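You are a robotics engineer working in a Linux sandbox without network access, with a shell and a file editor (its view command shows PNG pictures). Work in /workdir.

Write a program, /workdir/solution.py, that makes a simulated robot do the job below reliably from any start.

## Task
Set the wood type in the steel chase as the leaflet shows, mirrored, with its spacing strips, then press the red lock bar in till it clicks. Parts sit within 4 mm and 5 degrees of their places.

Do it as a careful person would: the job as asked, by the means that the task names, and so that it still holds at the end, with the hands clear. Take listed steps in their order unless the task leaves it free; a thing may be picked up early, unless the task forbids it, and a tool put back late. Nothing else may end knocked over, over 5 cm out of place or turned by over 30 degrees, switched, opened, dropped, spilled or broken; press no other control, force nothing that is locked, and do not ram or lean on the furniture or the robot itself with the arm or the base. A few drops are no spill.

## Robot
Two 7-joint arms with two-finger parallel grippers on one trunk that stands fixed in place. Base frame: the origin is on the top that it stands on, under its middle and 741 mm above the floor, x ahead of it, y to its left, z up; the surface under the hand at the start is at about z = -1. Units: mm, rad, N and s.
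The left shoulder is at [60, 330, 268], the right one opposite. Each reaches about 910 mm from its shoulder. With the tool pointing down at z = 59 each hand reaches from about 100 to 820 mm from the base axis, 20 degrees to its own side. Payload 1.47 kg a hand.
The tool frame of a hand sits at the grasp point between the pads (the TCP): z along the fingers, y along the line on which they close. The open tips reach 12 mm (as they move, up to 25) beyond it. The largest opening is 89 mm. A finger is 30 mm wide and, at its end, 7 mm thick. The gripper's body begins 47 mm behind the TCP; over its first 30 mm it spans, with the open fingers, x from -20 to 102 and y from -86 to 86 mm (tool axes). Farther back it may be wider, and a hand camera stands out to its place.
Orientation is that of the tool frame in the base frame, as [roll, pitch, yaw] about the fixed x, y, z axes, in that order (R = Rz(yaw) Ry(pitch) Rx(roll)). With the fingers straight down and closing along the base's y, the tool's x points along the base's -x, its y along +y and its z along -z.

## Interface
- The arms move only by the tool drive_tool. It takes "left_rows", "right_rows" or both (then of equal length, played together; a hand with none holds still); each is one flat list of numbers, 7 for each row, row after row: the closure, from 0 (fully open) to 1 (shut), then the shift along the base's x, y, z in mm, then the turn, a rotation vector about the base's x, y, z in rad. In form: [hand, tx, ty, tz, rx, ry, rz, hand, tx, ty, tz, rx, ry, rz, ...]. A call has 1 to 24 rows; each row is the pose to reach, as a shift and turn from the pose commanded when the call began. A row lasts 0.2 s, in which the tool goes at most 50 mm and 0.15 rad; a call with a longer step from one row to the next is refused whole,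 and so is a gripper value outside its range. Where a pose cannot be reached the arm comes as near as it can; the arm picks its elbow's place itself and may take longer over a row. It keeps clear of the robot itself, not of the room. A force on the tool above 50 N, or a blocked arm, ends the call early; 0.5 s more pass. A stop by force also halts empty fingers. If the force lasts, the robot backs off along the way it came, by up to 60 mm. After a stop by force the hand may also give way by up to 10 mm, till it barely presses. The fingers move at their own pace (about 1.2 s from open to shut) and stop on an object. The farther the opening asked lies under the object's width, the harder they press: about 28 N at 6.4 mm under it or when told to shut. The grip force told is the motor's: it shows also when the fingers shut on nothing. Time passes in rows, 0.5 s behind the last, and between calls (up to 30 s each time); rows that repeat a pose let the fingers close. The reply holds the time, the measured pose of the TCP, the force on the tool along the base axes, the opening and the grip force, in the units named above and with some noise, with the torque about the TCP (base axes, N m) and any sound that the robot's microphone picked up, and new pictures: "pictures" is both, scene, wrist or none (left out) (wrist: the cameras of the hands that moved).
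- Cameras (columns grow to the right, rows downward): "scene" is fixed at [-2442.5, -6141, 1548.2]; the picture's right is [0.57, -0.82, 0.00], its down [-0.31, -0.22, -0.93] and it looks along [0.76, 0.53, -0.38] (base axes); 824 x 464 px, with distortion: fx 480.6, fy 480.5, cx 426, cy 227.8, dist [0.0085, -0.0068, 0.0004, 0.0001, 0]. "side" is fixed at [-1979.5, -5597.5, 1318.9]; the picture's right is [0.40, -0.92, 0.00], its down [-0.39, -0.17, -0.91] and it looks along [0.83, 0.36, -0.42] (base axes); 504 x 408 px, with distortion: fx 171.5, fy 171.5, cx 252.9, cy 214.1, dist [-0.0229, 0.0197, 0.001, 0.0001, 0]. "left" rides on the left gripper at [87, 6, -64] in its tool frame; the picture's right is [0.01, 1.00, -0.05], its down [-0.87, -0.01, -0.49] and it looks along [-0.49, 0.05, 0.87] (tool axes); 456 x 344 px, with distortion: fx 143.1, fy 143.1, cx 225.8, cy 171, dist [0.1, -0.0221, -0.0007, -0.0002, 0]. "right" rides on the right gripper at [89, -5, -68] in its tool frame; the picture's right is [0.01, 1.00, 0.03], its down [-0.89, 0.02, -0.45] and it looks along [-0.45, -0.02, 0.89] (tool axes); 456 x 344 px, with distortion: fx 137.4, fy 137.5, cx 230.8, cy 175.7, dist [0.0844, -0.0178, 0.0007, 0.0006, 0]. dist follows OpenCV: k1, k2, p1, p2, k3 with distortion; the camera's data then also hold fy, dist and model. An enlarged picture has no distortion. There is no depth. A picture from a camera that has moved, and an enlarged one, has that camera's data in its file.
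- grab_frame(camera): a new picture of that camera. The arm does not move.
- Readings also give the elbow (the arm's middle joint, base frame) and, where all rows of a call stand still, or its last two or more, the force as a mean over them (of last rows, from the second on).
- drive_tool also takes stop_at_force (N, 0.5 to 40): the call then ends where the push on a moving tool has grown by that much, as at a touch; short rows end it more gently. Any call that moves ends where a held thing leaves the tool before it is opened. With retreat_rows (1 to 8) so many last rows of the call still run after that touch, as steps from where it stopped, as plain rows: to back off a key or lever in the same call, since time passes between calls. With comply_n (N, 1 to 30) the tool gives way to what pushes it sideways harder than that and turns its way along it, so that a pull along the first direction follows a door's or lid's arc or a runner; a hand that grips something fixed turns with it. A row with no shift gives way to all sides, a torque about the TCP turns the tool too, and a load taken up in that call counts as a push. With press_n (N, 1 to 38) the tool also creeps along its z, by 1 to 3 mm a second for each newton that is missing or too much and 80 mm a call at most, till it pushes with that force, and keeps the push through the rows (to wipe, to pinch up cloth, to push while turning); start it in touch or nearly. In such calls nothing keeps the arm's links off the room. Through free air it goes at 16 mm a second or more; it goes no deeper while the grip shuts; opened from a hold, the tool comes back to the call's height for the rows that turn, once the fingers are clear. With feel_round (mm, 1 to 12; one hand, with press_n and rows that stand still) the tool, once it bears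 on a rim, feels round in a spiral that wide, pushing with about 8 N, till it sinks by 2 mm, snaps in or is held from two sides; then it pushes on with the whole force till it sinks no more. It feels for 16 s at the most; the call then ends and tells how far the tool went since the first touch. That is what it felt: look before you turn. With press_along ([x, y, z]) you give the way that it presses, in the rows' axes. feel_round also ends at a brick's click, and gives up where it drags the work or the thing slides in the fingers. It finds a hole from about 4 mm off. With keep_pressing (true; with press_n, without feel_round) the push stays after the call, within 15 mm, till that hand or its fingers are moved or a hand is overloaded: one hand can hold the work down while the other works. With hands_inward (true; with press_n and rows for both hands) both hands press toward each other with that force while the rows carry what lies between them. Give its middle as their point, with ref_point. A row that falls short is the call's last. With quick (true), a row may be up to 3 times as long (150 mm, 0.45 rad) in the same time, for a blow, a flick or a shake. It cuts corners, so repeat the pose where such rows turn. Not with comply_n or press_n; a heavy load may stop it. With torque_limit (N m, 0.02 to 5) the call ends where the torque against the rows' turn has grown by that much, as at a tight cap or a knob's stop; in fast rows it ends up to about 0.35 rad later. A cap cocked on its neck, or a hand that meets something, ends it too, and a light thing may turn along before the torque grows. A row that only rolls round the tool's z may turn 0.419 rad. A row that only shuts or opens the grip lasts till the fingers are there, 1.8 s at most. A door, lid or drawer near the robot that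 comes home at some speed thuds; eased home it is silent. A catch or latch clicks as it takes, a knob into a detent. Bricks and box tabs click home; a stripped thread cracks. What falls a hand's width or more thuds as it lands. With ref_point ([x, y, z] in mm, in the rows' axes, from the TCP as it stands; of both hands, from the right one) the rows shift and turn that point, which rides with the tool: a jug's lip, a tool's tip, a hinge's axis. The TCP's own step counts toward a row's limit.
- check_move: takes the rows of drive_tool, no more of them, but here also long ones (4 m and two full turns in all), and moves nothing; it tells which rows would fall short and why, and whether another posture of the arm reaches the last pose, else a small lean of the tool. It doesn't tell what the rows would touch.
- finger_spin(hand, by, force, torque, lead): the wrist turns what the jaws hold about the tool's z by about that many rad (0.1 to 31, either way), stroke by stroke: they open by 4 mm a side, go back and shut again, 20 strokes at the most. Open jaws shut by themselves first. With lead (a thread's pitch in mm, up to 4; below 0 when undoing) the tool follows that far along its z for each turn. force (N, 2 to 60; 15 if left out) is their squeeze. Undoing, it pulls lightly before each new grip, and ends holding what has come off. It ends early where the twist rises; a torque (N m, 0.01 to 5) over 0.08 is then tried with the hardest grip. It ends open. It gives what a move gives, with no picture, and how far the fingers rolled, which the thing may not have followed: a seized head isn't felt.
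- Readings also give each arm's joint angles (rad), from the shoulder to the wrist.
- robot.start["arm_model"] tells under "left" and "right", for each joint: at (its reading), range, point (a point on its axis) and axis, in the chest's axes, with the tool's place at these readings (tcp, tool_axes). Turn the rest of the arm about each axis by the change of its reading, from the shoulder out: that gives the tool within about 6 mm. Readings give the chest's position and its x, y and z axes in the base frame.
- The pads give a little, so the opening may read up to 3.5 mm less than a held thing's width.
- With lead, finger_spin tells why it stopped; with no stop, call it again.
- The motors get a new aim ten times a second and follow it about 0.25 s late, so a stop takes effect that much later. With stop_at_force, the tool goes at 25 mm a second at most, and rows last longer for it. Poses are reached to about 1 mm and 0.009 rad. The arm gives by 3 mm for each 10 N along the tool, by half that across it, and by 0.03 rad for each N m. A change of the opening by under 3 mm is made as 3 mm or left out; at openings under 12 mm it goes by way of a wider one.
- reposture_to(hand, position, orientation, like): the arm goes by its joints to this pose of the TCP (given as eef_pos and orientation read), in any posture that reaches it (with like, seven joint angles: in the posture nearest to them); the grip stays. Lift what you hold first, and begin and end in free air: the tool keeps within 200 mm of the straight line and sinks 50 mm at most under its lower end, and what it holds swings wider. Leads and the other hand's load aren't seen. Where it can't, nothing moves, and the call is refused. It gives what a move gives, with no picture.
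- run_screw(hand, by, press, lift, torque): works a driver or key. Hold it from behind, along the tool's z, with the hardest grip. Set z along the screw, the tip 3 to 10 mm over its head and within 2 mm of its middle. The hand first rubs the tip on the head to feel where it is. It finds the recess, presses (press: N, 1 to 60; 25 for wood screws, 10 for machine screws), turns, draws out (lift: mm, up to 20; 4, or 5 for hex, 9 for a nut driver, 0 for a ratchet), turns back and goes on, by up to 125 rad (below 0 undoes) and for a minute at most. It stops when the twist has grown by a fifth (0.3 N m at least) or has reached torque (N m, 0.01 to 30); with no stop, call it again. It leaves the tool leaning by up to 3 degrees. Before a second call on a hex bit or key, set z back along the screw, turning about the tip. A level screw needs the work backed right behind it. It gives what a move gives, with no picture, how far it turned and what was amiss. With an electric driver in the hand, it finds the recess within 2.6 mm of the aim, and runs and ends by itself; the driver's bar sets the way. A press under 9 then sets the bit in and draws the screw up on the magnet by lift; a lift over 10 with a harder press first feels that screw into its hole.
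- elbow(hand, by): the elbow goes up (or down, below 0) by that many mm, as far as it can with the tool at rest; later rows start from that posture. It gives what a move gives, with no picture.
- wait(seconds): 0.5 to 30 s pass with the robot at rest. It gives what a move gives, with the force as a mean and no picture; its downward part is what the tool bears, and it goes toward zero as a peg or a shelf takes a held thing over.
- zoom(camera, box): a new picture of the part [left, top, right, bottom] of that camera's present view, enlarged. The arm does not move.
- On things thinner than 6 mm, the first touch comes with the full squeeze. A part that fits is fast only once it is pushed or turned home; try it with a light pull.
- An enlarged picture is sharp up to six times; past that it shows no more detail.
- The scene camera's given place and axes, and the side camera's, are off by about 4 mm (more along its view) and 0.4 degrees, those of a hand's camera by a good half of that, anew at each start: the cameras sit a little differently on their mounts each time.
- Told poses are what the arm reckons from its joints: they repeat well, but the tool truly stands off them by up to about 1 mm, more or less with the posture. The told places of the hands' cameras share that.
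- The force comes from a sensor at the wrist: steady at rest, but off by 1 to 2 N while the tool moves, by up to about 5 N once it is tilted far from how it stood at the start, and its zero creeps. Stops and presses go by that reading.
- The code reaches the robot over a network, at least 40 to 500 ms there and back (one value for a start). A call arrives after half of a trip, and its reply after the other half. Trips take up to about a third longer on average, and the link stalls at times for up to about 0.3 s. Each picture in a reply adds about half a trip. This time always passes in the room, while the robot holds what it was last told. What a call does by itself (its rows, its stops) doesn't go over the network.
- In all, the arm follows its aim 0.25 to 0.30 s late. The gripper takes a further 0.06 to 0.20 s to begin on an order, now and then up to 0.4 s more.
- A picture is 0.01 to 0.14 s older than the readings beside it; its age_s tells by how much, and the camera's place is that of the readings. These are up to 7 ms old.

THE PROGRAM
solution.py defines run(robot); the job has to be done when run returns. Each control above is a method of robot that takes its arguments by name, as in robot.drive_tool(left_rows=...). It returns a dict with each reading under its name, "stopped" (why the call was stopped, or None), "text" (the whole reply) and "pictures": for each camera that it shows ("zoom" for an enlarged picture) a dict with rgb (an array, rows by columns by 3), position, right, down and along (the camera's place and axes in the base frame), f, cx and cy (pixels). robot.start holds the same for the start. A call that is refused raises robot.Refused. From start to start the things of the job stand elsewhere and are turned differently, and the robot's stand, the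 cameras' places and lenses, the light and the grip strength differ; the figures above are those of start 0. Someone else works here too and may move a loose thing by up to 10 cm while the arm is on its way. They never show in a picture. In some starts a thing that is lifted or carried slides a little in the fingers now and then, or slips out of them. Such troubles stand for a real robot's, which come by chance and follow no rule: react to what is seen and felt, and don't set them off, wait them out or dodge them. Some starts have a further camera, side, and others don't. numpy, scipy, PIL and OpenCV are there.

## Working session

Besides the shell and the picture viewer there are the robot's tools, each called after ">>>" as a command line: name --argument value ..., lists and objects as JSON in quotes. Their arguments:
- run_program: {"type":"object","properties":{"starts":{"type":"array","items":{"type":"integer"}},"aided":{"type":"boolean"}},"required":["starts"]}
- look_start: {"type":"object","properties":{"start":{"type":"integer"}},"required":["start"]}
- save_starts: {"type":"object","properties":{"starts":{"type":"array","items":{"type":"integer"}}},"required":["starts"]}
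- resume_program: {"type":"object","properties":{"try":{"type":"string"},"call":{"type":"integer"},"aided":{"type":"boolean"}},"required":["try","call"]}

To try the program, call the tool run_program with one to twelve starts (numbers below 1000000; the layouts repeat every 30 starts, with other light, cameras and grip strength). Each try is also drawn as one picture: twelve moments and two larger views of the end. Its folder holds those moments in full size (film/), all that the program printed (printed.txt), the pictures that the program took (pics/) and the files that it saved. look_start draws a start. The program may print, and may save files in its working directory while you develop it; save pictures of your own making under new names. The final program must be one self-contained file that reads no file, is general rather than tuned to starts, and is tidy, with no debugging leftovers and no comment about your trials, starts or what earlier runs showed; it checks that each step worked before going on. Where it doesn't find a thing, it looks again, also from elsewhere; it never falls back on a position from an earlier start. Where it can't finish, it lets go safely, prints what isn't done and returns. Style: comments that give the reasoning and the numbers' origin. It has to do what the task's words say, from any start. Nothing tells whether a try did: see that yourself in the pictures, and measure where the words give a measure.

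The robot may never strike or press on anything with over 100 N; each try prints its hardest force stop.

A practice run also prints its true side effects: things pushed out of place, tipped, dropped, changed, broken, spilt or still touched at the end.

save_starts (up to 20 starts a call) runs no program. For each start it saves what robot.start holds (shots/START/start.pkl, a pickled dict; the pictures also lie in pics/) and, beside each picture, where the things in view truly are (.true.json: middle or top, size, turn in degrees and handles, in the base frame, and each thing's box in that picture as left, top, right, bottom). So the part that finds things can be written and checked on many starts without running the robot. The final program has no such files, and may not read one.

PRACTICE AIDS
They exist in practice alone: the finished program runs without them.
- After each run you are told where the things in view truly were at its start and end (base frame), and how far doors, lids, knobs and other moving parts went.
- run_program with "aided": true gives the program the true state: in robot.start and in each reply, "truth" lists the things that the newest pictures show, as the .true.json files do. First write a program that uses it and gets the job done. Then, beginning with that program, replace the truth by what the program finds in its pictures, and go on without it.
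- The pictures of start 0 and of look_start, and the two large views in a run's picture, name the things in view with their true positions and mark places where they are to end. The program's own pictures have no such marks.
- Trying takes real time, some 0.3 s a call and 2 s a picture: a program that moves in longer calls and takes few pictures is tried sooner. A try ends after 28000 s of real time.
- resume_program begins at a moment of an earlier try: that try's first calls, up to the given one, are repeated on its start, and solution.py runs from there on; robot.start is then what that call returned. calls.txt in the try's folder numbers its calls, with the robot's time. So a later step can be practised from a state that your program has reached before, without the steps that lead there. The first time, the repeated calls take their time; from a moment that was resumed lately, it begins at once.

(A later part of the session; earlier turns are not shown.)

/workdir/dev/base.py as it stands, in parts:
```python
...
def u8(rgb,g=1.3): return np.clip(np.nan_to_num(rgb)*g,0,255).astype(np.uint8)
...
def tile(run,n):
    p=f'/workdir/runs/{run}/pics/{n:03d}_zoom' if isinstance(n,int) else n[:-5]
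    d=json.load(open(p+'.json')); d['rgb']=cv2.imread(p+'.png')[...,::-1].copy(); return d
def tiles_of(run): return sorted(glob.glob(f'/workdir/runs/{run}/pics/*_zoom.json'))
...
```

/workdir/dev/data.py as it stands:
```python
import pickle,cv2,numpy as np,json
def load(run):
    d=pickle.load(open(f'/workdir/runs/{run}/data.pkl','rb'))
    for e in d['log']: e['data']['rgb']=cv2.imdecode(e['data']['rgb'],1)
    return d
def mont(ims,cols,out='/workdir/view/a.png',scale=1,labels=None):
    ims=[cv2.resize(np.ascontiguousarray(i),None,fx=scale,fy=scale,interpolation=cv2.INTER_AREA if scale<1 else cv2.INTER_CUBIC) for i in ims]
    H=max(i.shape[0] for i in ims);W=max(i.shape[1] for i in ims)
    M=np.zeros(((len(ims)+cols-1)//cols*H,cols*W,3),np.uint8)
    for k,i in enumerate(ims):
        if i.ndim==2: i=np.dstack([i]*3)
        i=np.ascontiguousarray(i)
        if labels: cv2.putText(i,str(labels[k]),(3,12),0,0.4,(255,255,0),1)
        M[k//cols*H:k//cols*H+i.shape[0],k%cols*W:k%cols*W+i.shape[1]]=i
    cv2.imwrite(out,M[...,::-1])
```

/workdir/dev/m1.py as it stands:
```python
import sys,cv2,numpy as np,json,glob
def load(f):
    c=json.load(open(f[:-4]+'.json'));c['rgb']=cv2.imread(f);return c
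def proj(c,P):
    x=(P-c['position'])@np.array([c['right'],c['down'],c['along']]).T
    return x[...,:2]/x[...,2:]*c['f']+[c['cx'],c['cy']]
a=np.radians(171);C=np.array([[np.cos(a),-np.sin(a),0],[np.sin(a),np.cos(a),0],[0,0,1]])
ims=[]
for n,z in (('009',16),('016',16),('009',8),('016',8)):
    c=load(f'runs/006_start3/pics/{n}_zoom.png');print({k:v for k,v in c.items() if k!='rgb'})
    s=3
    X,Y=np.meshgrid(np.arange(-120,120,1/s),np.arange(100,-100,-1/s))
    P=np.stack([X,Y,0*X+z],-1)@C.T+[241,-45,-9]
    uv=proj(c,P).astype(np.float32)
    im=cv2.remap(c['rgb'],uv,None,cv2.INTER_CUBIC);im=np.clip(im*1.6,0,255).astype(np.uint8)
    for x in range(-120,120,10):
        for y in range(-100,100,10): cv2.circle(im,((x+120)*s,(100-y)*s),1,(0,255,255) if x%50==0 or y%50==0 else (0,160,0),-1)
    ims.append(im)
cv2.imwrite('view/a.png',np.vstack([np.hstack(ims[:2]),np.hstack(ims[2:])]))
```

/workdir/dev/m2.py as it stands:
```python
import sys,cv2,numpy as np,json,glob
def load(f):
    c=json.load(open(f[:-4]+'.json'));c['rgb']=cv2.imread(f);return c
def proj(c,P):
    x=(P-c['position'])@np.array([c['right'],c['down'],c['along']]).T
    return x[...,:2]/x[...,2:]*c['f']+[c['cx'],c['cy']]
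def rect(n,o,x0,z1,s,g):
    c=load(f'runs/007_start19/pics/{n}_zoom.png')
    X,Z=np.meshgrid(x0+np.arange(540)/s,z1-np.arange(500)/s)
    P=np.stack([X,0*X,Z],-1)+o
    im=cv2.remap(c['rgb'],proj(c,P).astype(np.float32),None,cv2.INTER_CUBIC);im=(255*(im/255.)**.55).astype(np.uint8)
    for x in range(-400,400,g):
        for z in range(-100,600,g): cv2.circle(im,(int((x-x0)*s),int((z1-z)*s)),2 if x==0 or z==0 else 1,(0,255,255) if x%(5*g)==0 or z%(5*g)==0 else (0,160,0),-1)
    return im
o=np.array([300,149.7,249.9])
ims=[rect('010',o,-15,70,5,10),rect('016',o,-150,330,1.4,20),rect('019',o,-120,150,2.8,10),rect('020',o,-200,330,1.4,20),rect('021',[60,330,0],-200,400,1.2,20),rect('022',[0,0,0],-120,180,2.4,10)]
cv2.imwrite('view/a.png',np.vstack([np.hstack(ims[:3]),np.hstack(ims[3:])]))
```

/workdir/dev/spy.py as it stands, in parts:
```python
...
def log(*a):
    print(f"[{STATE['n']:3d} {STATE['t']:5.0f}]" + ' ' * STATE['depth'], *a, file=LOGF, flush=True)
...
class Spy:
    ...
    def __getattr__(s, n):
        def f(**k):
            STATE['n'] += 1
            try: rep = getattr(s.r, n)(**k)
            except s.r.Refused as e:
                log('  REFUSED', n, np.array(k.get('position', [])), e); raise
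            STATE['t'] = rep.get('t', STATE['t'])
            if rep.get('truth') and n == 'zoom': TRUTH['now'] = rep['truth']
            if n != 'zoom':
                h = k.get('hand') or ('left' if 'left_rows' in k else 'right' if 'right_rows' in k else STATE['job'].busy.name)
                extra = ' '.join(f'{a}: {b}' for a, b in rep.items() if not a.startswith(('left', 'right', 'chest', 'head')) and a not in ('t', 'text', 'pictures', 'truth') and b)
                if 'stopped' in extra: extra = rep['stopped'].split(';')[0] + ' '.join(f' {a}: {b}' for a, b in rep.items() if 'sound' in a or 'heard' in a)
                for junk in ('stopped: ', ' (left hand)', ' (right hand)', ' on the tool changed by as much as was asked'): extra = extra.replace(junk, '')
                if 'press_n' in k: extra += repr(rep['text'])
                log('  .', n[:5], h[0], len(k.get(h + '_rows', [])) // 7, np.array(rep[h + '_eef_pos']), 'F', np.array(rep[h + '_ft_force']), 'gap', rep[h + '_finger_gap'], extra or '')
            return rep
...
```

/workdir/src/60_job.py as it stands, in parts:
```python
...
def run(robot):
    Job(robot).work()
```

```bash
cd /workdir && sed -i 's/if ($0 !~ \/^\\\[\/ || (n>=a \&\& n<=b)) print/if ($0 ~ \/^\\[\/ \&\& n>=a \&\& n<=b) print/' dev/lg; dev/lg 015_start12 | grep -m1 -B14 -A8 'caught'; dev/lg 015_start12 | grep -E '50 N|over|held E' | head -20; echo; dev/lg 015_start7 | grep -m1 -B7 'caught'; dev/lg 015_start7 | grep -m1 -B7 'met someth'; dev/lg 015_start7 | grep -E '50 N|over|above'
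```

```text
[348 560] . repos r 0 [313. 62.7 79.1] F [-0.4 -0.3 0.1] gap 51.1 stops so far: 1, the hardest at 50 N
[349 561] . drive r 2 [313.1 62.7 79. ] F [-0.5 -0.2 0.1] gap 55.1 stops so far: 1, the hardest at 50 N
[350 561] sight r E [309.69 61.81 -0.48] [-0. -0. -299.] score 1.00 weak 1.00 seen 1.00 err [-0.31 -0.19 0.02] -0.2deg tilt 0 
[351 564] . drive r 9 [314.2 60.5 37. ] F [-0.2 0. 0.2] gap 55.1 stops so far: 1, the hardest at 50 N
[352 566] . drive r 2 [314. 60.2 36.7] F [-0.3 -0.3 0.4] gap 42.2 stops so far: 1, the hardest at 50 N
[353 568] . drive r 4 [314.1 60.2 79.4] F [-0.6 -0.2 -0.1] gap 42.2 stops so far: 1, the hardest at 50 N
[354 568] held E tips [4.14 0.05 13.93] axis [-20.53 1.64] yaw 2 score 0.86 weak 0.00 seen 0.82 err [0.16 -0.49 0.24] -0.2deg tilt 0
[354 568] set_in right E
[355 570] . repos r 0 [294.4 -54.4 78.8] F [-0.5 -0.2 0.2] gap 42.2 stops so far: 1, the hardest at 50 N
[356 571] . repos r 0 [249.7 -156.8 78.9] F [-0.6 -0.2 0.1] gap 42.2 stops so far: 1, the hardest at 50 N
[357 571] sight r chase [273.21 -129.03 -0.42] [-0. -5. -1225.] score 0.88 weak 0.74 seen 0.75 err [-0.82 3. 0.58] -0.2deg tilt 0 
[358 571] held E tips [4.11 -0.56 13.78] axis [-17.15 2.34] yaw -0 score 0.86 weak 0.00 seen 0.82 err [-0.2 -0.41 -0.04] -0.2deg tilt 1
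[359 575] . drive r 16 [248.9 -152.8 61.6] F [-0.8 -0.6 1.6] gap 42.2 stopped in row 10: the force
[360 576] . drive r 2 [249.1 -154.1 91.3] F [-0.3 -0.2 -0.1] gap 42.2 stops so far: 1, the hardest at 50 N
[360 576] TROUBLE set_in the E caught on something
[360 576] set_in right E
[361 578] . repos r 0 [248.5 -154.7 78.9] F [-0.4 -0.3 0. ] gap 42.2 stops so far: 1, the hardest at 50 N
[362 578] sight r chase [273.49 -129.27 0.19] [-1. -5. -1225.] score 0.88 weak 0.74 seen 0.75 err [-0.54 2.75 1.19] -0.2deg tilt 0 
[363 578] held E tips [4.12 -0.02 13.3 ] axis [-16.81 3.54] yaw 1 score 0.91 weak 0.38 seen 0.82 err [0.13 -0.38 0.45] -0.1deg tilt 1
[364 581] . drive r 16 [249.7 -153.7 61.3] F [-0.4 -0.1 0.6] gap 42.2 stopped in row 10: the force
[365 582] . drive r 2 [249.6 -154. 91.3] F [-0.4 -0.3 -0.2] gap 42.2 stops so far: 1, the hardest at 50 N
[365 582] TROUBLE set_in the E caught on something
[365 582] set_in right E
[65 108] . drive r 23 [276.8 -132.9 27.4] F [-0.4 -0.4 1.7] gap 0.0 stopped in row 13: the force on the tool passed its limit at 50 N (the readings are from after the stop)
[66 109] . wait r 0 [276.6 -133. 27.4] F [0. 0.3 0.3] gap 0.0 stops so far: 1, the hardest at 50 N
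[67 110] . drive r 3 [275.7 -133.6 86.1] F [-0.3 -0.1 -0.1] gap 0.0 stops so far: 1, the hardest at 50 N
[68 112] . repos r 0 [378.6 -375.7 172.9] F [-0.2 -0.1 -0.2] gap 0.0 stops so far: 1, the hardest at 50 N
[69 114] . repos r 0 [242.9 -628.8 258.5] F [-0.6 -0.1 0. ] gap 0.0 stops so far: 1, the hardest at 50 N
[70 117] . repos r 0 [-62.3 -690. 344.4] F [-0.5 0. 0. ] gap 0.0 stops so far: 1, the hardest at 50 N
[71 120] . repos l 0 [284.6 655.8 279.7] F [0. -0.6 0.4] gap 88.8 stops so far: 1, the hardest at 50 N
[72 122] . repos l 0 [471. 341.9 215. ] F [0.3 -0.3 0.3] gap 88.8 stops so far: 1, the hardest at 50 N
[73 125] . repos l 0 [324.6 -5.9 150.4] F [0.2 -0.4 0. ] gap 88.8 stops so far: 1, the hardest at 50 N
[75 128] . repos l 0 [238.5 -141.9 70.3] F [0. -0.7 0.2] gap 88.8 stops so far: 1, the hardest at 50 N
[77 132] . repos l 0 [242.9 -140. 150.2] F [0. -0.3 0.1] gap 88.8 stops so far: 1, the hardest at 50 N
[79 135] . repos l 0 [245.7 -145.3 69.5] F [0.1 -0.4 0.3] gap 88.8 stops so far: 1, the hardest at 50 N
[81 137] . drive l 2 [245.6 -145.4 69.7] F [0.1 -0.3 0.3] gap 0.0 stops so far: 1, the hardest at 50 N
[82 141] . repos l 0 [273.5 -137.4 88.2] F [0.2 -0.5 -0.1] gap 0.0 stops so far: 1, the hardest at 50 N
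[84 142] . drive l 2 [273.6 -137.8 46.3] F [0.3 -0.4 0.3] gap 0.0 stops so far: 1, the hardest at 50 N
[86 147] . wait l 0 [273.7 -137.3 28.2] F [0. -0.5 0.3] gap 0.0 stops so far: 1, the hardest at 50 N
[87 148] . drive l 3 [274. -136.5 88.6] F [0. -0.6 0.2] gap 0.0 stops so far: 1, the hardest at 50 N
[88 151] . repos l 0 [392.9 149.5 79.8] F [0.1 -0.2 0.2] gap 0.0 stops so far: 1, the hardest at 50 N
[89 153] . repos l 0 [300.5 366.8 70.1] F [0.2 -0.2 -0.1] gap 0.0 stops so far: 1, the hardest at 50 N
[90 155] . drive l 2 [300.4 367.1 69.8] F [0.5 -0.4 -0.2] gap 32.9 stops so far: 1, the hardest at 50 N

[385 532] set_in left K
[386 535] . repos l 0 [260.8 43. 77.9] F [0. -0.5 -0.2] gap 41.9 stops so far: 1, the hardest at 50 N
[387 538] . repos l 0 [282.3 192.2 77.6] F [0.5 -0.4 -0.1] gap 41.9 stops so far: 1, the hardest at 50 N
[388 538] sight l chase [308.51 168.61 -0.66] [-1. -1. -1812.] score 0.95 weak 0.88 seen 0.55 err [0.51 0.61 1.34] 0.2deg tilt 0 
[389 538] held K tips [-0.11 -0.33 13.68] axis [-11.7 -1.92] yaw -3 score 0.88 weak 0.00 seen 0.82 err [-0.35 -0.71 -0.26] 0.0deg tilt 1
[390 541] . drive l 16 [283. 193.1 60.6] F [0.2 -0.7 -0.1] gap 41.9 stopped in row 10: the force
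[391 542] . drive l 2 [282.1 193.4 90.8] F [0.3 -0.6 0. ] gap 41.9 stops so far: 1, the hardest at 50 N
[391 542] TROUBLE set_in the K caught on something
[86 133] grip left tilt 0.0 width 20 [0. 0. 28.]
[87 136] . repos l 0 [390.4 389.7 78.1] F [0.3 0.1 0.3] gap 0.0 stops so far: 1, the hardest at 50 N
[88 138] . repos l 0 [283.5 632. 68.9] F [0.2 -0.1 0.2] gap 0.0 stops so far: 1, the hardest at 50 N
[89 140] . drive l 2 [283.7 631.8 68.8] F [0.2 0. 0.2] gap 32.6 stops so far: 1, the hardest at 50 N
[90 140] sight l green strip [281.89 631.36 -1.41] [1. -0. 2671.] score 1.00 weak 1.00 seen 1.00 err [-0.1 0.36 0.59] 0.0deg tilt 0 
[91 142] . drive l 9 [282.2 631.2 34.7] F [0.1 -0.8 1.7] gap 32.6 stopped in row 9: the force
[92 144] . drive l 2 [281.5 631.3 68.9] F [0.3 -0.2 0.1] gap 32.6 stops so far: 1, the hardest at 50 N
[92 144] TROUBLE pick the fingers met something on the way down to the green strip
[84 131] . drive l 23 [307.8 168.3 26.9] F [0.2 0.1 0.3] gap 0.0 stopped in row 13: the force on the tool passed its limit at 50 N (the readings are from after the stop)
[85 132] . wait l 0 [308.3 168. 26.9] F [0.5 -0.1 0.4] gap 0.0 stops so far: 1, the hardest at 50 N
[86 133] . drive l 3 [308.1 167.2 87.4] F [0.5 -0.1 0.1] gap 0.0 stops so far: 1, the hardest at 50 N
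[87 136] . repos l 0 [390.4 389.7 78.1] F [0.3 0.1 0.3] gap 0.0 stops so far: 1, the hardest at 50 N
[88 138] . repos l 0 [283.5 632. 68.9] F [0.2 -0.1 0.2] gap 0.0 stops so far: 1, the hardest at 50 N
[89 140] . drive l 2 [283.7 631.8 68.8] F [0.2 0. 0.2] gap 32.6 stops so far: 1, the hardest at 50 N
[92 144] . drive l 2 [281.5 631.3 68.9] F [0.3 -0.2 0.1] gap 32.6 stops so far: 1, the hardest at 50 N
[93 145] . repos l 0 [281.5 631.4 68.6] F [0.3 -0.2 0. ] gap 32.6 stops so far: 1, the hardest at 50 N
[95 146] . repos l 0 [281.9 631.5 218.6] F [0.4 0. -0.3] gap 32.6 stops so far: 1, the hardest at 50 N
[98 149] . repos l 0 [344.8 631.3 68. ] F [0.2 0.2 0. ] gap 32.6 stops so far: 1, the hardest at 50 N
[100 151] . drive l 9 [342.9 631.7 26.7] F [0.3 0. 0.3] gap 32.6 stops so far: 1, the hardest at 50 N
[101 154] . drive l 2 [342.8 631.6 26.7] F [0.2 0. 0.1] gap 19.8 stops so far: 1, the hardest at 50 N
[102 155] . drive l 4 [342.9 631.1 69.1] F [0.4 -0.2 -0.6] gap 19.8 stops so far: 1, the hardest at 50 N
[104 157] . repos l 0 [400.4 406.2 68.8] F [0.5 0.1 -0.2] gap 19.8 stops so far: 1, the hardest at 50 N
[105 159] . repos l 0 [324. 225.2 69.6] F [0.4 0.1 0.1] gap 19.8 stops so far: 1, the hardest at 50 N
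[108 163] . drive l 17 [322.9 226.1 35.3] F [1.3 0.1 -0.1] gap 19.8 stops so far: 1, the hardest at 50 N
[109 164] . drive l 2 [322.8 226.2 35.2] F [0.5 0.1 0.2] gap 28.8 stops so far: 1, the hardest at 50 N
[110 166] . drive l 4 [323.8 225.2 76. ] F [0.3 0.1 0.2] gap 28.8 stops so far: 1, the hardest at 50 N
[113 168] . drive l 2 [323.8 225.1 76. ] F [0.4 -0.1 0.1] gap 0.0 stops so far: 1, the hardest at 50 N
[114 169] . repos l 0 [317.4 205.5 75.1] F [0.4 0.2 -0.3] gap 0.0 stops so far: 1, the hardest at 50 N
[116 172] . drive l 9 [316.1 206. 33.5] F [0.5 -0.1 0.1] gap 0.0 stops so far: 1, the hardest at 50 N
[117 174] . drive l 8 [322.2 227.7 33.4] F [0.2 -0.4 0. ] gap 0.0 stops so far: 1, the hardest at 50 N
[119 177] . drive l 1 [321.9 226. 34.3] F [0.4 0. 0.1] gap 0.0 stops so far: 1, the hardest at 50 N
[120 178] . drive l 3 [321.3 226.3 87.3] F [0.4 0. 0.2] gap 0.0 stops so far: 1, the hardest at 50 N
[122 180] . repos l 0 [308.9 168.3 218.4] F [0.3 -0.1 0. ] gap 0.0 stops so far: 1, the hardest at 50 N
[125 184] . repos l 0 [480.2 353.3 68. ] F [-0.5 -0.4 0.3] gap 0.0 stops so far: 1, the hardest at 50 N
[126 185] . drive l 2 [480.3 353.4 68.2] F [0.3 0. 0.1] gap 32.6 stops so far: 1, the hardest at 50 N
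[128 188] . drive l 9 [476.6 356.7 26.2] F [0.4 0.2 0.4] gap 32.6 stops so far: 1, the hardest at 50 N
[129 190] . drive l 2 [476.6 356.7 26.2] F [0.4 0.4 0.3] gap 19.8 stops so far: 1, the hardest at 50 N
[130 191] . drive l 4 [476.6 356. 68.6] F [0.4 -0.2 -0.5] gap 19.8 stops so far: 1, the hardest at 50 N
[132 196] . repos l 0 [348.5 145.6 68.1] F [0.4 0.2 -0.3] gap 19.8 stops so far: 1, the hardest at 50 N
[135 201] . drive l 18 [350.4 146.6 30.9] F [0.2 0. 0. ] gap 19.8 stops so far: 1, the hardest at 50 N
[136 202] . drive l 2 [350.4 146.6 30.9] F [0.1 0. 0.2] gap 28.8 stops so far: 1, the hardest at 50 N
[137 204] . drive l 4 [349.7 147.3 72.6] F [0.3 -0.2 0.1] gap 28.8 stops so far: 1, the hardest at 50 N
[140 206] . drive l 2 [349.9 147.2 72.7] F [0.3 -0.1 -0.2] gap 0.0 stops so far: 1, the hardest at 50 N
[141 206] . repos l 0 [330.4 151.5 74.7] F [0.4 -0.1 0. ] gap 0.0 stops so far: 1, the hardest at 50 N
[143 209] . drive l 9 [330.2 151.3 32.9] F [0.4 0.1 0.1] gap 0.0 stops so far: 1, the hardest at 50 N
[144 211] . drive l 8 [350.6 146.6 32.9] F [0.2 -0.3 -0.1] gap 0.0 stops so far: 1, the hardest at 50 N
[146 215] . drive l 1 [348.9 147.2 33.4] F [0.4 -0.2 0. ] gap 0.0 stops so far: 1, the hardest at 50 N
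[147 216] . drive l 3 [348.3 146.7 85.6] F [0.3 -0.2 -0.2] gap 0.0 stops so far: 1, the hardest at 50 N
[150 222] . repos l 0 [230.7 339.9 74.6] F [0.4 0.4 -0.3] gap 0.0 stops so far: 1, the hardest at 50 N
[151 224] . drive l 2 [230.9 340.1 74.6] F [0.2 0.2 -0.1] gap 49.3 stops so far: 1, the hardest at 50 N
[153 226] . drive l 9 [231.2 340.3 32.7] F [0.3 0.4 -0.1] gap 49.3 stops so far: 1, the hardest at 50 N
[154 228] . drive l 2 [231.1 340.3 32.7] F [0.3 0.4 -0.1] gap 35.8 stops so far: 1, the hardest at 50 N
[155 230] . drive l 4 [230.4 340.6 75.5] F [0.3 0.1 -0.8] gap 35.8 stops so far: 1, the hardest at 50 N
[159 232] . repos l 0 [231. 340.4 125.2] F [0.1 0.2 -0.6] gap 35.8 stops so far: 1, the hardest at 50 N
[160 235] . repos l 0 [291.9 360.8 125.4] F [0. 0. -0.4] gap 35.8 stops so far: 1, the hardest at 50 N
[161 239] . repos l 0 [350. 389.7 125.3] F [0.1 -0.6 -0.3] gap 35.8 stops so far: 1, the hardest at 50 N
[162 240] . repos l 0 [349.6 389.7 74.6] F [0.4 -0.6 0.1] gap 35.8 stops so far: 1, the hardest at 50 N
[164 243] . drive l 11 [350. 387.4 37. ] F [0.1 -0.4 0.1] gap 35.8 stops so far: 1, the hardest at 50 N
[165 244] . drive l 2 [349.9 387.5 36.7] F [0.2 -0.3 0.5] gap 48.0 stops so far: 1, the hardest at 50 N
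[166 245] . drive l 4 [350. 387.3 78.4] F [0. -0.3 -0.2] gap 48.0 stops so far: 1, the hardest at 50 N
[167 247] . repos l 0 [350.3 399.8 77.9] F [0.3 0. -0.1] gap 48.0 stops so far: 1, the hardest at 50 N
[168 248] . drive l 2 [350.3 399.7 77.9] F [0.2 0. -0.2] gap 54.7 stops so far: 1, the hardest at 50 N
[170 250] . drive l 9 [350.6 400. 36. ] F [-0.1 0. 0. ] gap 54.7 stops so far: 1, the hardest at 50 N
[171 253] . drive l 2 [350.6 400. 36.2] F [0. 0.3 0.3] gap 41.9 stops so far: 1, the hardest at 50 N
[172 254] . drive l 4 [350.3 400. 77.9] F [0. -0.2 -0.3] gap 41.9 stops so far: 1, the hardest at 50 N
[174 256] . repos l 0 [351.2 207. 78.3] F [0.2 -0.2 -0.4] gap 41.9 stops so far: 1, the hardest at 50 N
[177 260] . drive l 16 [353.5 209.7 42. ] F [-2.2 -1.8 1.4] gap 41.9 stops so far: 1, the hardest at 50 N
[178 261] . drive l 2 [354.4 209.9 41.6] F [0.5 -0.3 -0.1] gap 50.9 stops so far: 1, the hardest at 50 N
[179 263] . drive l 4 [354.2 210.3 84.3] F [0.3 0. 0. ] gap 50.9 stops so far: 1, the hardest at 50 N
[182 265] . repos l 0 [375.4 454.3 171.4] F [0.4 -0.2 -0.4] gap 50.9 stops so far: 1, the hardest at 50 N
[183 267] . repos l 0 [210.5 656.2 257.7] F [0.3 -0.1 -0.1] gap 50.9 stops so far: 1, the hardest at 50 N
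[184 269] . repos l 0 [-61.2 689.8 344.7] F [0.5 -0.3 -0.2] gap 50.9 stops so far: 1, the hardest at 50 N
[185 272] . repos r 0 [343.6 -620.1 254.2] F [-0.5 -0.9 0.6] gap 0.0 stops so far: 1, the hardest at 50 N
[186 274] . repos r 0 [470.3 -199.3 162.7] F [-0.5 -0.5 0.6] gap 0.0 stops so far: 1, the hardest at 50 N
[187 276] . repos r 0 [130.7 120.1 70.8] F [-0.2 -0.2 0.4] gap 0.0 stops so far: 1, the hardest at 50 N
[188 279] . drive r 2 [131.1 120.7 71.7] F [-0.4 -0.6 0.8] gap 44.8 stops so far: 1, the hardest at 50 N
[190 282] . drive r 9 [129.1 121.6 28.8] F [-0.1 -0.5 0.5] gap 44.8 stops so far: 1, the hardest at 50 N
[191 284] . drive r 2 [129.1 121.8 29. ] F [-0.1 -0.9 1. ] gap 32.0 stops so far: 1, the hardest at 50 N
[192 285] . drive r 4 [128.8 120.9 71.2] F [-0.4 -0.6 0.3] gap 32.0 stops so far: 1, the hardest at 50 N
[195 288] . repos r 0 [128.2 122.1 218.3] F [-0.1 -0.3 0.7] gap 24.0 stops so far: 1, the hardest at 50 N
[198 291] . repos r 0 [128.3 120.7 77.8] F [0. -0.5 0.6] gap 24.0 stops so far: 1, the hardest at 50 N
[199 292] . drive r 2 [128.3 120.9 78.9] F [0. -0.5 0.5] gap 55.0 stops so far: 1, the hardest at 50 N
[201 295] . drive r 9 [128. 120.5 35.7] F [-0.6 -0.7 0.7] gap 55.0 stops so far: 1, the hardest at 50 N
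[202 297] . drive r 2 [127.9 120.5 35.8] F [-0.6 -0.5 0.8] gap 41.9 stops so far: 1, the hardest at 50 N
[203 298] . drive r 4 [128.5 120.1 78. ] F [-0.4 -0.2 0. ] gap 41.9 stops so far: 1, the hardest at 50 N
[205 304] . repos r 0 [342.3 173.6 78.2] F [-0.3 -0.5 0.3] gap 41.9 stops so far: 1, the hardest at 50 N
[208 308] . drive r 16 [345.1 176. 40.9] F [-2.3 -0.5 1.1] gap 41.9 stops so far: 1, the hardest at 50 N
[209 310] . drive r 2 [345.3 176.2 41. ] F [-0.2 -0.7 1. ] gap 50.9 stops so far: 1, the hardest at 50 N
[210 311] . drive r 4 [345.5 176.1 82.8] F [-0.5 -0.8 0.3] gap 50.9 stops so far: 1, the hardest at 50 N
[213 316] . repos r 0 [424.5 -65.3 80.5] F [-0.4 -0.3 1. ] gap 50.9 stops so far: 1, the hardest at 50 N
[214 319] . repos r 0 [372.4 -267.4 77.5] F [-0.1 -0.6 0.6] gap 50.9 stops so far: 1, the hardest at 50 N
[215 320] . drive r 2 [372.4 -267.4 77.5] F [-0.1 -0.5 0.7] gap 54.7 stops so far: 1, the hardest at 50 N
[217 323] . drive r 9 [372.4 -266.1 36.1] F [-0.2 -0.5 0.5] gap 54.7 stops so far: 1, the hardest at 50 N
[218 325] . drive r 2 [372.6 -266.1 36.1] F [-0.1 -0.5 0.7] gap 41.9 stops so far: 1, the hardest at 50 N
[219 326] . drive r 4 [372.8 -265.8 78.4] F [-0.1 -0.7 0.6] gap 41.9 stops so far: 1, the hardest at 50 N
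[221 330] . repos r 0 [411.7 -77.3 78.1] F [0. -0.6 0.3] gap 41.9 stops so far: 1, the hardest at 50 N
< truncated lines 149-216 >
...0.9] gap 41.9 stops so far: 1, the hardest at 50 N
[331 483] . repos l 0 [308.1 167.4 218.1] F [0.2 -0.6 -1.2] gap 41.9 stops so far: 1, the hardest at 50 N
[334 485] . repos l 0 [290. 225.3 77.5] F [-0.1 -0.2 -0.8] gap 41.9 stops so far: 1, the hardest at 50 N
[336 487] . repos l 0 [308.1 167.3 218.3] F [0. -0.1 -0.8] gap 41.9 stops so far: 1, the hardest at 50 N
[339 488] . repos l 0 [289.6 224.5 77.3] F [-0.1 -0.6 -1.1] gap 41.9 stops so far: 1, the hardest at 50 N
[341 490] . repos l 0 [307.6 167.5 218.1] F [0. -0.6 -1. ] gap 41.9 stops so far: 1, the hardest at 50 N
[344 492] . repos l 0 [290. 225.2 77.6] F [0. -0.4 -1. ] gap 41.9 stops so far: 1, the hardest at 50 N
[346 493] . repos l 0 [308.3 166.8 218.7] F [0.2 -0.5 -0.6] gap 41.9 stops so far: 1, the hardest at 50 N
[349 495] . repos l 0 [289.5 225.5 78. ] F [0.1 -0.4 -1.2] gap 41.9 stops so far: 1, the hardest at 50 N
[351 496] . repos l 0 [308.2 167.4 218.3] F [0. -0.4 -1. ] gap 41.9 stops so far: 1, the hardest at 50 N
[354 498] . repos l 0 [289.9 225.1 77.7] F [0.2 -0.8 -0.7] gap 41.9 stops so far: 1, the hardest at 50 N
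[356 500] . repos l 0 [308. 167.4 218. ] F [0.3 -0.7 -1. ] gap 41.9 stops so far: 1, the hardest at 50 N
[360 503] . repos l 0 [292.4 221.2 218.3] F [0. -0.4 -0.1] gap 34.6 stops so far: 1, the hardest at 50 N
[363 507] . repos l 0 [292.4 221.4 218. ] F [0.1 -0.5 -0.3] gap 34.6 stops so far: 1, the hardest at 50 N
[366 510] . repos l 0 [292.4 221.3 218.5] F [0.3 -0.6 -0.2] gap 34.6 stops so far: 1, the hardest at 50 N
[369 512] . drive l 2 [292.4 221.3 218.4] F [0.4 -0.5 -0.1] gap 0.0 stops so far: 1, the hardest at 50 N
[370 514] . repos l 0 [259.1 233.9 83. ] F [0.3 -0.7 0. ] gap 0.0 stops so far: 1, the hardest at 50 N
[372 516] . drive l 9 [258.8 233.7 40.3] F [0.5 -0.7 -0.2] gap 0.0 stops so far: 1, the hardest at 50 N
[374 519] . drive l 1 [262.7 233.4 41.8] F [0.1 -0.4 0. ] gap 0.0 stops so far: 1, the hardest at 50 N
[375 520] . drive l 3 [262.1 233.6 94.1] F [0.1 -0.6 -0.4] gap 0.0 stops so far: 1, the hardest at 50 N
[378 522] . repos l 0 [264.6 68.8 84.7] F [-0.1 -0.8 -0.3] gap 0.0 stops so far: 1, the hardest at 50 N
[379 524] . repos l 0 [150.7 -97.8 78.8] F [0.3 -0.7 0. ] gap 0.0 stops so far: 1, the hardest at 50 N
[380 526] . drive l 2 [150. -98.9 78.4] F [0. -0.4 0.1] gap 54.7 stops so far: 1, the hardest at 50 N
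[382 529] . drive l 9 [148.8 -100.3 35.9] F [0. -0.6 -0.1] gap 54.7 stops so far: 1, the hardest at 50 N
[383 531] . drive l 2 [148.8 -100.4 36.2] F [0.3 -0.5 0.2] gap 41.9 stops so far: 1, the hardest at 50 N
[384 532] . drive l 4 [149. -99.8 77.9] F [0. -0.2 -0.3] gap 41.9 stops so far: 1, the hardest at 50 N
[386 535] . repos l 0 [260.8 43. 77.9] F [0. -0.5 -0.2] gap 41.9 stops so far: 1, the hardest at 50 N
[387 538] . repos l 0 [282.3 192.2 77.6] F [0.5 -0.4 -0.1] gap 41.9 stops so far: 1, the hardest at 50 N
[391 542] . drive l 2 [282.1 193.4 90.8] F [0.3 -0.6 0. ] gap 41.9 stops so far: 1, the hardest at 50 N
[392 542] . repos l 0 [282.4 193.4 78.8] F [-0.1 -0.6 -0.4] gap 41.9 stops so far: 1, the hardest at 50 N
[395 546] . drive l 16 [286. 194.5 42.6] F [-3.8 -7.8 0.3] gap 41.9 stops so far: 1, the hardest at 50 N
[396 548] . drive l 2 [286. 194.3 42.5] F [0.5 -0.6 -0.1] gap 50.9 stops so far: 1, the hardest at 50 N
[397 550] . drive l 4 [286.2 195.7 83.6] F [0.5 -0.7 -0.2] gap 50.9 stops so far: 1, the hardest at 50 N
[400 552] . repos l 0 [377.6 138.1 81. ] F [0.2 -0.3 0.2] gap 50.9 stops so far: 1, the hardest at 50 N
[401 554] . repos l 0 [468.2 79.6 78. ] F [0.4 -0.6 -0.2] gap 50.9 stops so far: 1, the hardest at 50 N
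[402 555] . drive l 2 [468.2 79.8 77.9] F [0.4 -0.6 -0.1] gap 54.7 stops so far: 1, the hardest at 50 N
[404 557] . drive l 9 [468. 80. 35.7] F [0.1 -0.8 0.1] gap 54.7 stops so far: 1, the hardest at 50 N
[405 559] . drive l 2 [468.2 80. 35.8] F [0.1 -0.8 0.4] gap 41.9 stops so far: 1, the hardest at 50 N
[406 560] . drive l 4 [467.6 79.8 78.3] F [0.3 -0.6 -0.5] gap 41.9 stops so far: 1, the hardest at 50 N
[408 562] . repos l 0 [368.1 115. 77.8] F [0.5 -0.5 -0.2] gap 41.9 stops so far: 1, the hardest at 50 N
[409 564] . repos l 0 [274.3 160.8 78.3] F [0.4 -0.6 -0.2] gap 41.9 stops so far: 1, the hardest at 50 N
[412 568] . drive l 16 [277.6 161.4 42.4] F [-1.1 -2.6 0.4] gap 41.9 stops so far: 1, the hardest at 50 N
[413 570] . drive l 2 [277.3 162.3 41.4] F [0.3 -0.2 0. ] gap 50.9 stops so far: 1, the hardest at 50 N
[414 571] . drive l 4 [277.5 162. 84.6] F [0.4 -0.4 0. ] gap 50.9 stops so far: 1, the hardest at 50 N
[417 575] . repos l 0 [381.2 68.3 80.8] F [0.2 -0.8 0.1] gap 50.9 stops so far: 1, the hardest at 50 N
[418 578] . repos l 0 [479.6 -31.6 78. ] F [0.1 -0.5 0.2] gap 50.9 stops so far: 1, the hardest at 50 N
[419 579] . drive l 2 [479.7 -31.6 78.2] F [0. -0.4 0. ] gap 54.7 stops so far: 1, the hardest at 50 N
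[421 582] . drive l 9 [480.2 -31.9 36. ] F [0.2 -0.6 0.1] gap 54.7 stops so far: 1, the hardest at 50 N
[422 584] . drive l 2 [480.2 -31.9 36.1] F [0.1 -0.6 0.2] gap 41.9 stops so far: 1, the hardest at 50 N
[423 585] . drive l 4 [480.1 -32. 78.5] F [-0.1 -0.4 -0.8] gap 41.9 stops so far: 1, the hardest at 50 N
[425 589] . repos l 0 [372.6 50.7 78.3] F [0.3 -0.6 -0.4] gap 41.9 stops so far: 1, the hardest at 50 N
[426 592] . repos l 0 [268.3 136.2 78. ] F [0.1 -0.7 -0.3] gap 41.9 stops so far: 1, the hardest at 50 N
[429 596] . drive l 16 [271.8 138.5 41.5] F [-1.3 -2.5 -0.1] gap 41.9 stops so far: 1, the hardest at 50 N
[430 598] . drive l 2 [271.6 139.2 41.5] F [0. -0.4 0.2] gap 50.9 stops so far: 1, the hardest at 50 N
[431 599] . drive l 4 [272.1 139.4 83.1] F [0.2 -0.7 -0.2] gap 50.9 stops so far: 1, the hardest at 50 N
[434 601] . repos l 0 [417. 294. 79.9] F [0.1 -0.5 -0.1] gap 50.9 stops so far: 1, the hardest at 50 N
[435 603] . repos l 0 [433.7 547.3 78.4] F [0. -0.4 -0.2] gap 50.9 stops so far: 1, the hardest at 50 N
[436 605] . drive l 2 [433. 548. 78.1] F [0.1 -0.4 -0.2] gap 54.7 stops so far: 1, the hardest at 50 N
[438 608] . drive l 9 [432.8 548.1 36.2] F [0.2 -0.5 -0.2] gap 54.7 stops so far: 1, the hardest at 50 N
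[439 610] . drive l 2 [432.7 548.2 36.3] F [0.2 -0.5 -0.1] gap 41.9 stops so far: 1, the hardest at 50 N
[440 611] . drive l 4 [432.6 548.5 78.5] F [-0.2 -0.4 -0.4] gap 41.9 stops so far: 1, the hardest at 50 N
[442 614] . repos l 0 [421.6 274.3 78.6] F [0.1 -0.6 -0.1] gap 41.9 stops so far: 1, the hardest at 50 N
[443 615] . repos l 0 [260.5 108. 78.6] F [0.2 -0.4 -0.7] gap 41.9 stops so far: 1, the hardest at 50 N
[446 620] . drive l 20 [265. 110.3 42.3] F [-1.7 -2.2 0.3] gap 41.9 stops so far: 1, the hardest at 50 N
[447 622] . drive l 2 [265.1 110.3 41.8] F [0.4 -0.6 -0.1] gap 50.9 stops so far: 1, the hardest at 50 N
[448 623] . drive l 4 [264.5 109.6 83.9] F [0.4 -0.6 0. ] gap 50.9 stops so far: 1, the hardest at 50 N
[451 625] . drive l 2 [264.6 109.6 83.7] F [0.5 -0.4 0.1] gap 22.7 stops so far: 1, the hardest at 50 N
[452 628] . repos l 0 [287.7 -23.5 82.9] F [0.6 -0.5 0.2] gap 22.7 stops so far: 1, the hardest at 50 N
[453 630] . repos l 0 [269.6 -167.9 80.9] F [0.4 -0.7 -0.2] gap 22.7 stops so far: 1, the hardest at 50 N
[456 632] . repos l 0 [269.3 -168.1 132. ] F [0.5 -0.2 0. ] gap 22.7 stops so far: 1, the hardest at 50 N
[458 634] . repos l 0 [234.2 -84.5 181.2] F [0.6 -0.4 0.1] gap 22.7 stops so far: 1, the hardest at 50 N
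[459 636] . repos l 0 [159.9 -108.7 181.9] F [0.5 -0.4 0.1] gap 22.7 stops so far: 1, the hardest at 50 N
[460 638] . repos l 0 [182.9 -211.9 130.9] F [0.1 -0.5 0. ] gap 22.7 stops so far: 1, the hardest at 50 N
[462 639] . repos l 0 [160.1 -108.2 131.3] F [0.5 -0.5 0.2] gap 22.7 stops so far: 1, the hardest at 50 N
[463 643] . repos l 0 [160.3 -108.5 131.1] F [0.4 -0.6 -0.1] gap 22.7 stops so far: 1, the hardest at 50 N
[464 645] . repos l 0 [182.5 -211.1 104.9] F [-0.1 -0.2 0. ] gap 22.7 stops so far: 1, the hardest at 50 N
[467 646] . repos l 0 [159.2 -108.9 105.7] F [0.1 -0.6 0.2] gap 22.7 stops so far: 1, the hardest at 50 N
[468 648] . repos l 0 [182.7 -211.8 92.5] F [-0.3 -0.4 -0.1] gap 22.7 stops so far: 1, the hardest at 50 N
[470 649] . repos l 0 [159.5 -108.6 142.9] F [-0.1 -0.5 0.6] gap 22.7 stops so far: 1, the hardest at 50 N
[471 651] . repos l 0 [183.1 -211.2 110.8] F [0.2 -0.3 0.1] gap 22.7 stops so far: 1, the hardest at 50 N
[475 652] . repos l 0 [159.7 -108.3 111.6] F [0. -0.4 0.5] gap 22.7 stops so far: 1, the hardest at 50 N
[476 654] . repos l 0 [180.3 -213.1 90.2] F [-0.2 -0.1 -0.1] gap 22.7 stops so far: 1, the hardest at 50 N
[478 655] . repos l 0 [157.7 -108.7 140.5] F [0.3 -0.4 0.4] gap 22.7 stops so far: 1, the hardest at 50 N
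[479 656] . repos l 0 [180.4 -213.3 103.9] F [0.1 -0.4 0.1] gap 22.7 stops so far: 1, the hardest at 50 N
[481 658] . repos l 0 [156.8 -108.9 104. ] F [0.2 -0.4 0.5] gap 22.7 stops so far: 1, the hardest at 50 N
[482 663] . repos l 0 [156.9 -109.4 104.2] F [0.2 -0.5 0.2] gap 22.7 stops so far: 1, the hardest at 50 N
[483 664] . repos l 0 [180.5 -212.9 86.3] F [0.4 -0.4 0.1] gap 22.7 stops so far: 1, the hardest at 50 N
[486 666] . repos l 0 [157.5 -108.8 86.6] F [-0.3 -0.2 -0.2] gap 22.7 stops so far: 1, the hardest at 50 N
[487 667] . repos l 0 [180.5 -212.8 77.6] F [0.3 -0.6 0.2] gap 22.7 stops so far: 1, the hardest at 50 N
[489 668] . repos l 0 [157.2 -108.9 77.3] F [0.4 -0.3 0.2] gap 22.7 stops so far: 1, the hardest at 50 N
[490 670] . repos l 0 [180.2 -213.1 72.7] F [0.4 -0.1 0.2] gap 22.7 stops so far: 1, the hardest at 50 N
[494 671] . repos l 0 [179.7 -212.7 123.4] F [0.4 -0.6 -0.1] gap 22.7 stops so far: 1, the hardest at 50 N
[496 673] . repos l 0 [157.3 -109. 173.5] F [0.5 -0.6 -0.1] gap 22.7 stops so far: 1, the hardest at 50 N
[497 674] . repos l 0 [155.7 -109.6 173.4] F [0.3 -0.1 0.3] gap 22.7 stops so far: 1, the hardest at 50 N
[498 675] . repos l 0 [178.1 -211.8 122.2] F [0.4 -0.3 0.4] gap 22.7 stops so far: 1, the hardest at 50 N
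[500 677] . repos l 0 [156.2 -109.1 121.8] F [0.3 -0.5 0.1] gap 22.7 stops so far: 1, the hardest at 50 N
[501 681] . repos l 0 [156.5 -109.3 121.5] F [0.5 -0.5 0.6] gap 22.7 stops so far: 1, the hardest at 50 N
[502 682] . repos l 0 [179. -211.9 95.7] F [0.4 -0.4 0. ] gap 22.7 stops so far: 1, the hardest at 50 N
[505 684] . repos l 0 [156.2 -109.7 96.1] F [0.5 -0.3 0.4] gap 22.7 stops so far: 1, the hardest at 50 N
[506 685] . repos l 0 [178.1 -212.3 83.2] F [0.4 -0.5 0.6] gap 22.7 stops so far: 1, the hardest at 50 N
[508 687] . repos l 0 [156.2 -108.9 83.1] F [0.5 -0.5 0.3] gap 22.7 stops so far: 1, the hardest at 50 N
[509 688] . repos l 0 [178.6 -212.2 76.5] F [0.4 -0.4 0.3] gap 22.7 stops so far: 1, the hardest at 50 N
[513 690] . repos l 0 [178.6 -211.7 126.7] F [0.3 -0.4 0.4] gap 22.7 stops so far: 1, the hardest at 50 N
[515 692] . repos l 0 [155.6 -109.1 176.5] F [0.6 0. 0.5] gap 22.7 stops so far: 1, the hardest at 50 N
[516 693] . repos l 0 [158. -108.9 176.7] F [0.2 -0.3 0.3] gap 22.7 stops so far: 1, the hardest at 50 N
[518 698] . repos l 0 [158.3 -109. 176.8] F [0.4 -0.3 0.5] gap 22.7 stops so far: 1, the hardest at 50 N
[521 699] . repos l 0 [158.8 -108.5 226.8] F [0.3 -0.5 -0.1] gap 22.7 stops so far: 1, the hardest at 50 N
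[523 700] . repos l 0 [132.1 8.3 277.1] F [0.1 -0.2 0.6] gap 22.7 stops so far: 1, the hardest at 50 N
[524 702] . repos l 0 [168.6 -155.6 173.5] F [0.7 -0.4 0.6] gap 22.7 stops so far: 1, the hardest at 50 N
[527 704] . repos l 0 [158.8 -109. 173.8] F [0.5 -0.2 0.3] gap 22.7 stops so far: 1, the hardest at 50 N
[528 704] . repos l 0 [158.9 -108.8 173.9] F [0.6 -0.2 0.1] gap 22.7 stops so far: 1, the hardest at 50 N
[529 706] . repos l 0 [183.1 -210.9 127.3] F [0.7 -0.2 0.2] gap 22.7 stops so far: 1, the hardest at 50 N
[531 707] . repos l 0 [160. -108.6 127. ] F [0.6 -0.4 0.3] gap 22.7 stops so far: 1, the hardest at 50 N
[532 708] . repos l 0 [183. -211.8 103.7] F [0.8 -0.2 0.2] gap 22.7 stops so far: 1, the hardest at 50 N
[534 710] . repos l 0 [159.8 -108.3 153.7] F [0. -0.5 0.4] gap 22.7 stops so far: 1, the hardest at 50 N
[535 711] . repos l 0 [183. -211.8 116.8] F [0.2 -0.7 0.3] gap 22.7 stops so far: 1, the hardest at 50 N
[537 713] . repos l 0 [159.2 -108.6 116.7] F [0.4 -0.5 0.2] gap 22.7 stops so far: 1, the hardest at 50 N
[538 717] . repos l 0 [159.6 -108.8 116.9] F [0.6 -0.1 0.5] gap 22.7 stops so far: 1, the hardest at 50 N
[539 718] . repos l 0 [183.2 -211.3 98.9] F [0.4 -0.4 0.2] gap 22.7 stops so far: 1, the hardest at 50 N
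[542 720] . repos l 0 [159.5 -108.9 98.5] F [0.7 -0.3 0.1] gap 22.7 stops so far: 1, the hardest at 50 N
[543 722] . repos l 0 [183.1 -212. 89.7] F [0.4 -0.3 0.5] gap 22.7 stops so far: 1, the hardest at 50 N
[545 723] . repos l 0 [159.7 -108.6 140.2] F [0.7 -0.4 0.3] gap 22.7 stops so far: 1, the hardest at 50 N
[546 724] . repos l 0 [183. -211.9 110.3] F [0.5 0. 0.3] gap 22.7 stops so far: 1, the hardest at 50 N
[548 726] . repos l 0 [159.4 -108.7 109.8] F [0.7 -0.5 0.2] gap 22.7 stops so far: 1, the hardest at 50 N
[549 730] . repos l 0 [146. -111.8 109.8] F [0.8 -0.1 0.2] gap 22.7 stops so far: 1, the hardest at 50 N
[550 732] . repos l 0 [163.1 -200.6 89.2] F [0.9 -0.1 0.1] gap 22.7 stops so far: 1, the hardest at 50 N
[553 733] . repos l 0 [146.1 -111.2 89.9] F [1. -0.3 0.5] gap 22.7 stops so far: 1, the hardest at 50 N
[554 734] . repos l 0 [163.5 -200.5 78.7] F [0.6 -0.4 -0.1] gap 22.7 stops so far: 1, the hardest at 50 N
[556 736] . repos l 0 [146.4 -111.7 129. ] F [0.6 -0.3 0.4] gap 22.7 stops so far: 1, the hardest at 50 N
[557 737] . repos l 0 [163.4 -201.1 98.9] F [0.7 -0.6 0.5] gap 22.7 stops so far: 1, the hardest at 50 N
[559 739] . repos l 0 [146.3 -111.7 99.1] F [1. -0.1 0.7] gap 22.7 stops so far: 1, the hardest at 50 N
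[560 743] . repos l 0 [167. -106.9 98.5] F [0.7 -0.4 0.1] gap 22.7 stops so far: 1, the hardest at 50 N
[561 744] . repos l 0 [196.7 -225.2 83.4] F [0.5 -0.3 0.3] gap 22.7 stops so far: 1, the hardest at 50 N
[565 746] . repos l 0 [167.8 -106.7 84. ] F [0.8 -0.2 0.1] gap 22.7 stops so far: 1, the hardest at 50 N
[566 748] . repos l 0 [196.2 -224.9 76. ] F [0.3 -0.5 -0.2] gap 22.7 stops so far: 1, the hardest at 50 N
[571 750] . repos l 0 [167.5 -106.5 76.1] F [0.4 -0.7 0.4] gap 22.7 stops so far: 1, the hardest at 50 N
[572 751] . repos l 0 [145.9 -111.4 75.8] F [0.7 -0.4 0.2] gap 22.7 stops so far: 1, the hardest at 50 N
[573 752] . repos l 0 [163.5 -200.8 71.6] F [0.5 -0.3 -0.1] gap 22.7 stops so far: 1, the hardest at 50 N
[575 754] . repos l 0 [146. -111.5 72.2] F [0.7 -0.9 0.3] gap 22.7 stops so far: 1, the hardest at 50 N
[576 758] . repos l 0 [167.6 -106.8 72.3] F [0.6 -0.9 -0.1] gap 22.7 stops so far: 1, the hardest at 50 N
[577 760] . repos l 0 [196.6 -225.1 70.4] F [0.6 -0.5 0.1] gap 22.7 stops so far: 1, the hardest at 50 N
[581 762] . repos l 0 [167.7 -107. 70.3] F [0.7 -0.4 0.1] gap 22.7 stops so far: 1, the hardest at 50 N
[582 763] . repos l 0 [196.7 -225.1 69.6] F [0.7 -0.4 0. ] gap 22.7 stops so far: 1, the hardest at 50 N
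```

```bash
cd /workdir && sed -i "s/'pictures', 'truth') and b)/'pictures', 'truth', 'stops so far') and b)/" dev/spy.py; sed -i "s/| grep -v 'off aim'/| sed 's\/stops so far.*\/\/' | grep -v 'off aim'/" dev/lg; for s in 3 7 2; do grep -h REFUSED runs/015_start$s/log.txt | sed 's/.*reposture_to//; s/\.[0-9]*//g; s/  */ /g' | cut -c1-130| sort | uniq -c | sort -rn | head -7; echo; done; grep -n "check_move" -A6 dev/m1.py dev/m2.py dev/e1.py | head -30; grep -h -m3 -i "fall\|posture" runs/010_start6/printed.txt runs/011_start2/printed.txt | cut -c1-400 | head
```

```text
     14  [ 253 -353 71] it found no way there; nothing moved
      5  [ 250 -350 64] it found no way there; nothing moved
      3  [ 246 -346 66] it found no way there; nothing moved
      1  [ 250 -350 96] it found no way there; nothing moved
      1  [ 250 -350 72] it found no way there; nothing moved
      1  [ 250 -350 122] it found no way there; nothing moved
      1  [ 246 -346 116] it found no way there; nothing moved

     13  [ 206 -313 80] it found no way there; nothing moved
      6  [ 203 -316 68 ] it found no way there; nothing moved
      6  [ 200 -313 70] it found no way there; nothing moved
      5  [ 225 -343 68 ] it found no way there; nothing moved
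      5  [ 180 -289 68 ] it found no way there; nothing moved
      3  [ 182 -214 123] it found no way there; nothing moved
      2  [ 205 -319 70] it found no way there; nothing moved


dev/e1.py:11:    r=a.robot.check_move(**{a.name+'_rows':np.ravel(rows).tolist()}); r.pop('truth',None); return r
dev/e1.py-12-def run(robot):
dev/e1.py-13-    l=Arm(robot,'left');a=Arm(robot,'right');LOG=[]
dev/e1.py-14-    for b in (l,a):
dev/e1.py-15-        t=b.aim.copy(); t[2,3]=345; b.drive(t,step=45)
dev/e1.py-16-    go(l,l.from_polar(1.9,400,345,np.pi/2))
dev/e1.py-17-    a.set_gap(58)
0 0 30 right hand would fall short: row 23, 24 (row 23: the arm would meet the robot's body; short by 4.0 mm and 0.0 rad; no clear posture reaches the last pose from here; it does with the tool turned by [-0.192, 0.192, 0.0] rad about th
0 1.57 30 right hand would fall short: row 17, 18, 19, 20, 21, 22, 23, 24 (row 17: the arm would meet the robot's body; short by 6.0 mm and 0.0 rad; no clear posture reaches the last pose from here)
0 1.57 70 right hand would fall short: row 20, 21, 22, 23, 24 (row 20: the arm would meet the robot's body; short by 4.0 mm and 0.0 rad; no clear posture reaches the last pose from here)
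```

```bash
cd /workdir/dev && cat >> base.py <<'EOF'
def call_tile(run,n):
    """the zoom picture of spy call number n"""
    L=[l for l in open(f'/workdir/runs/{run}/log.txt') if l[0]=='[']
    other={int(l[1:].split()[0]) for l in L if ' . ' in l[:22] or 'REFUSED' in l}
    k=sum(1 for i in range(1,n) if i not in other)
    return tile(run,sorted(tiles_of(run),key=lambda f:int(f.split('/')[-1].split('_')[0]))[k])
EOF
cat > show.py <<'EOF'
from base import *
ims=[];lab=[]
for a in sys.argv[1:]:
    if 'start' in a: run=a
    else: ims.append(u8(call_tile(run,int(a))['rgb'],1.4)); lab.append(run[4:]+' '+a)
mont(ims,min(3,len(ims)),labels=lab)
EOF
for s in 3 7 2; do grep -E 'TROUBLE sight|^.{12} *search' ../runs/015_start$s/log.txt | head -7 | cut -c1-100; done
```

```text
[451   816]  search lock bar 
[455   821]  TROUBLE sight the lock bar was 0 mm from where it was expected
[463   841]  TROUBLE sight_held the lock bar isn't seen in the fingers
[466   846]  TROUBLE sight_held the lock bar isn't seen in the fingers
[487   895]  search chase 
[493   902]  TROUBLE sight the chase was 0 mm from where it was expected
[495   906]  search chase 
[ 94   145]  search green strip 
[ 97   146]  TROUBLE sight the green strip was 63 mm from where it was expected
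[121   178]  search chase 
[124   180]  TROUBLE sight the chase was 1 mm from where it was expected
[194   287] search R 
[315   472]  search chase 
[318   473]  TROUBLE sight the chase was 0 mm from where it was expected
[ 54   103] search chase 
[ 57   106] TROUBLE sight the chase was 1 mm from where it was expected
[123   237]  search green strip 
[126   241]  TROUBLE sight the green strip was 1 mm from where it was expected
[229   433]  TROUBLE sight_held the C isn't seen in the fingers
[234   443]  search chase 
[243   457]  search chase 
```

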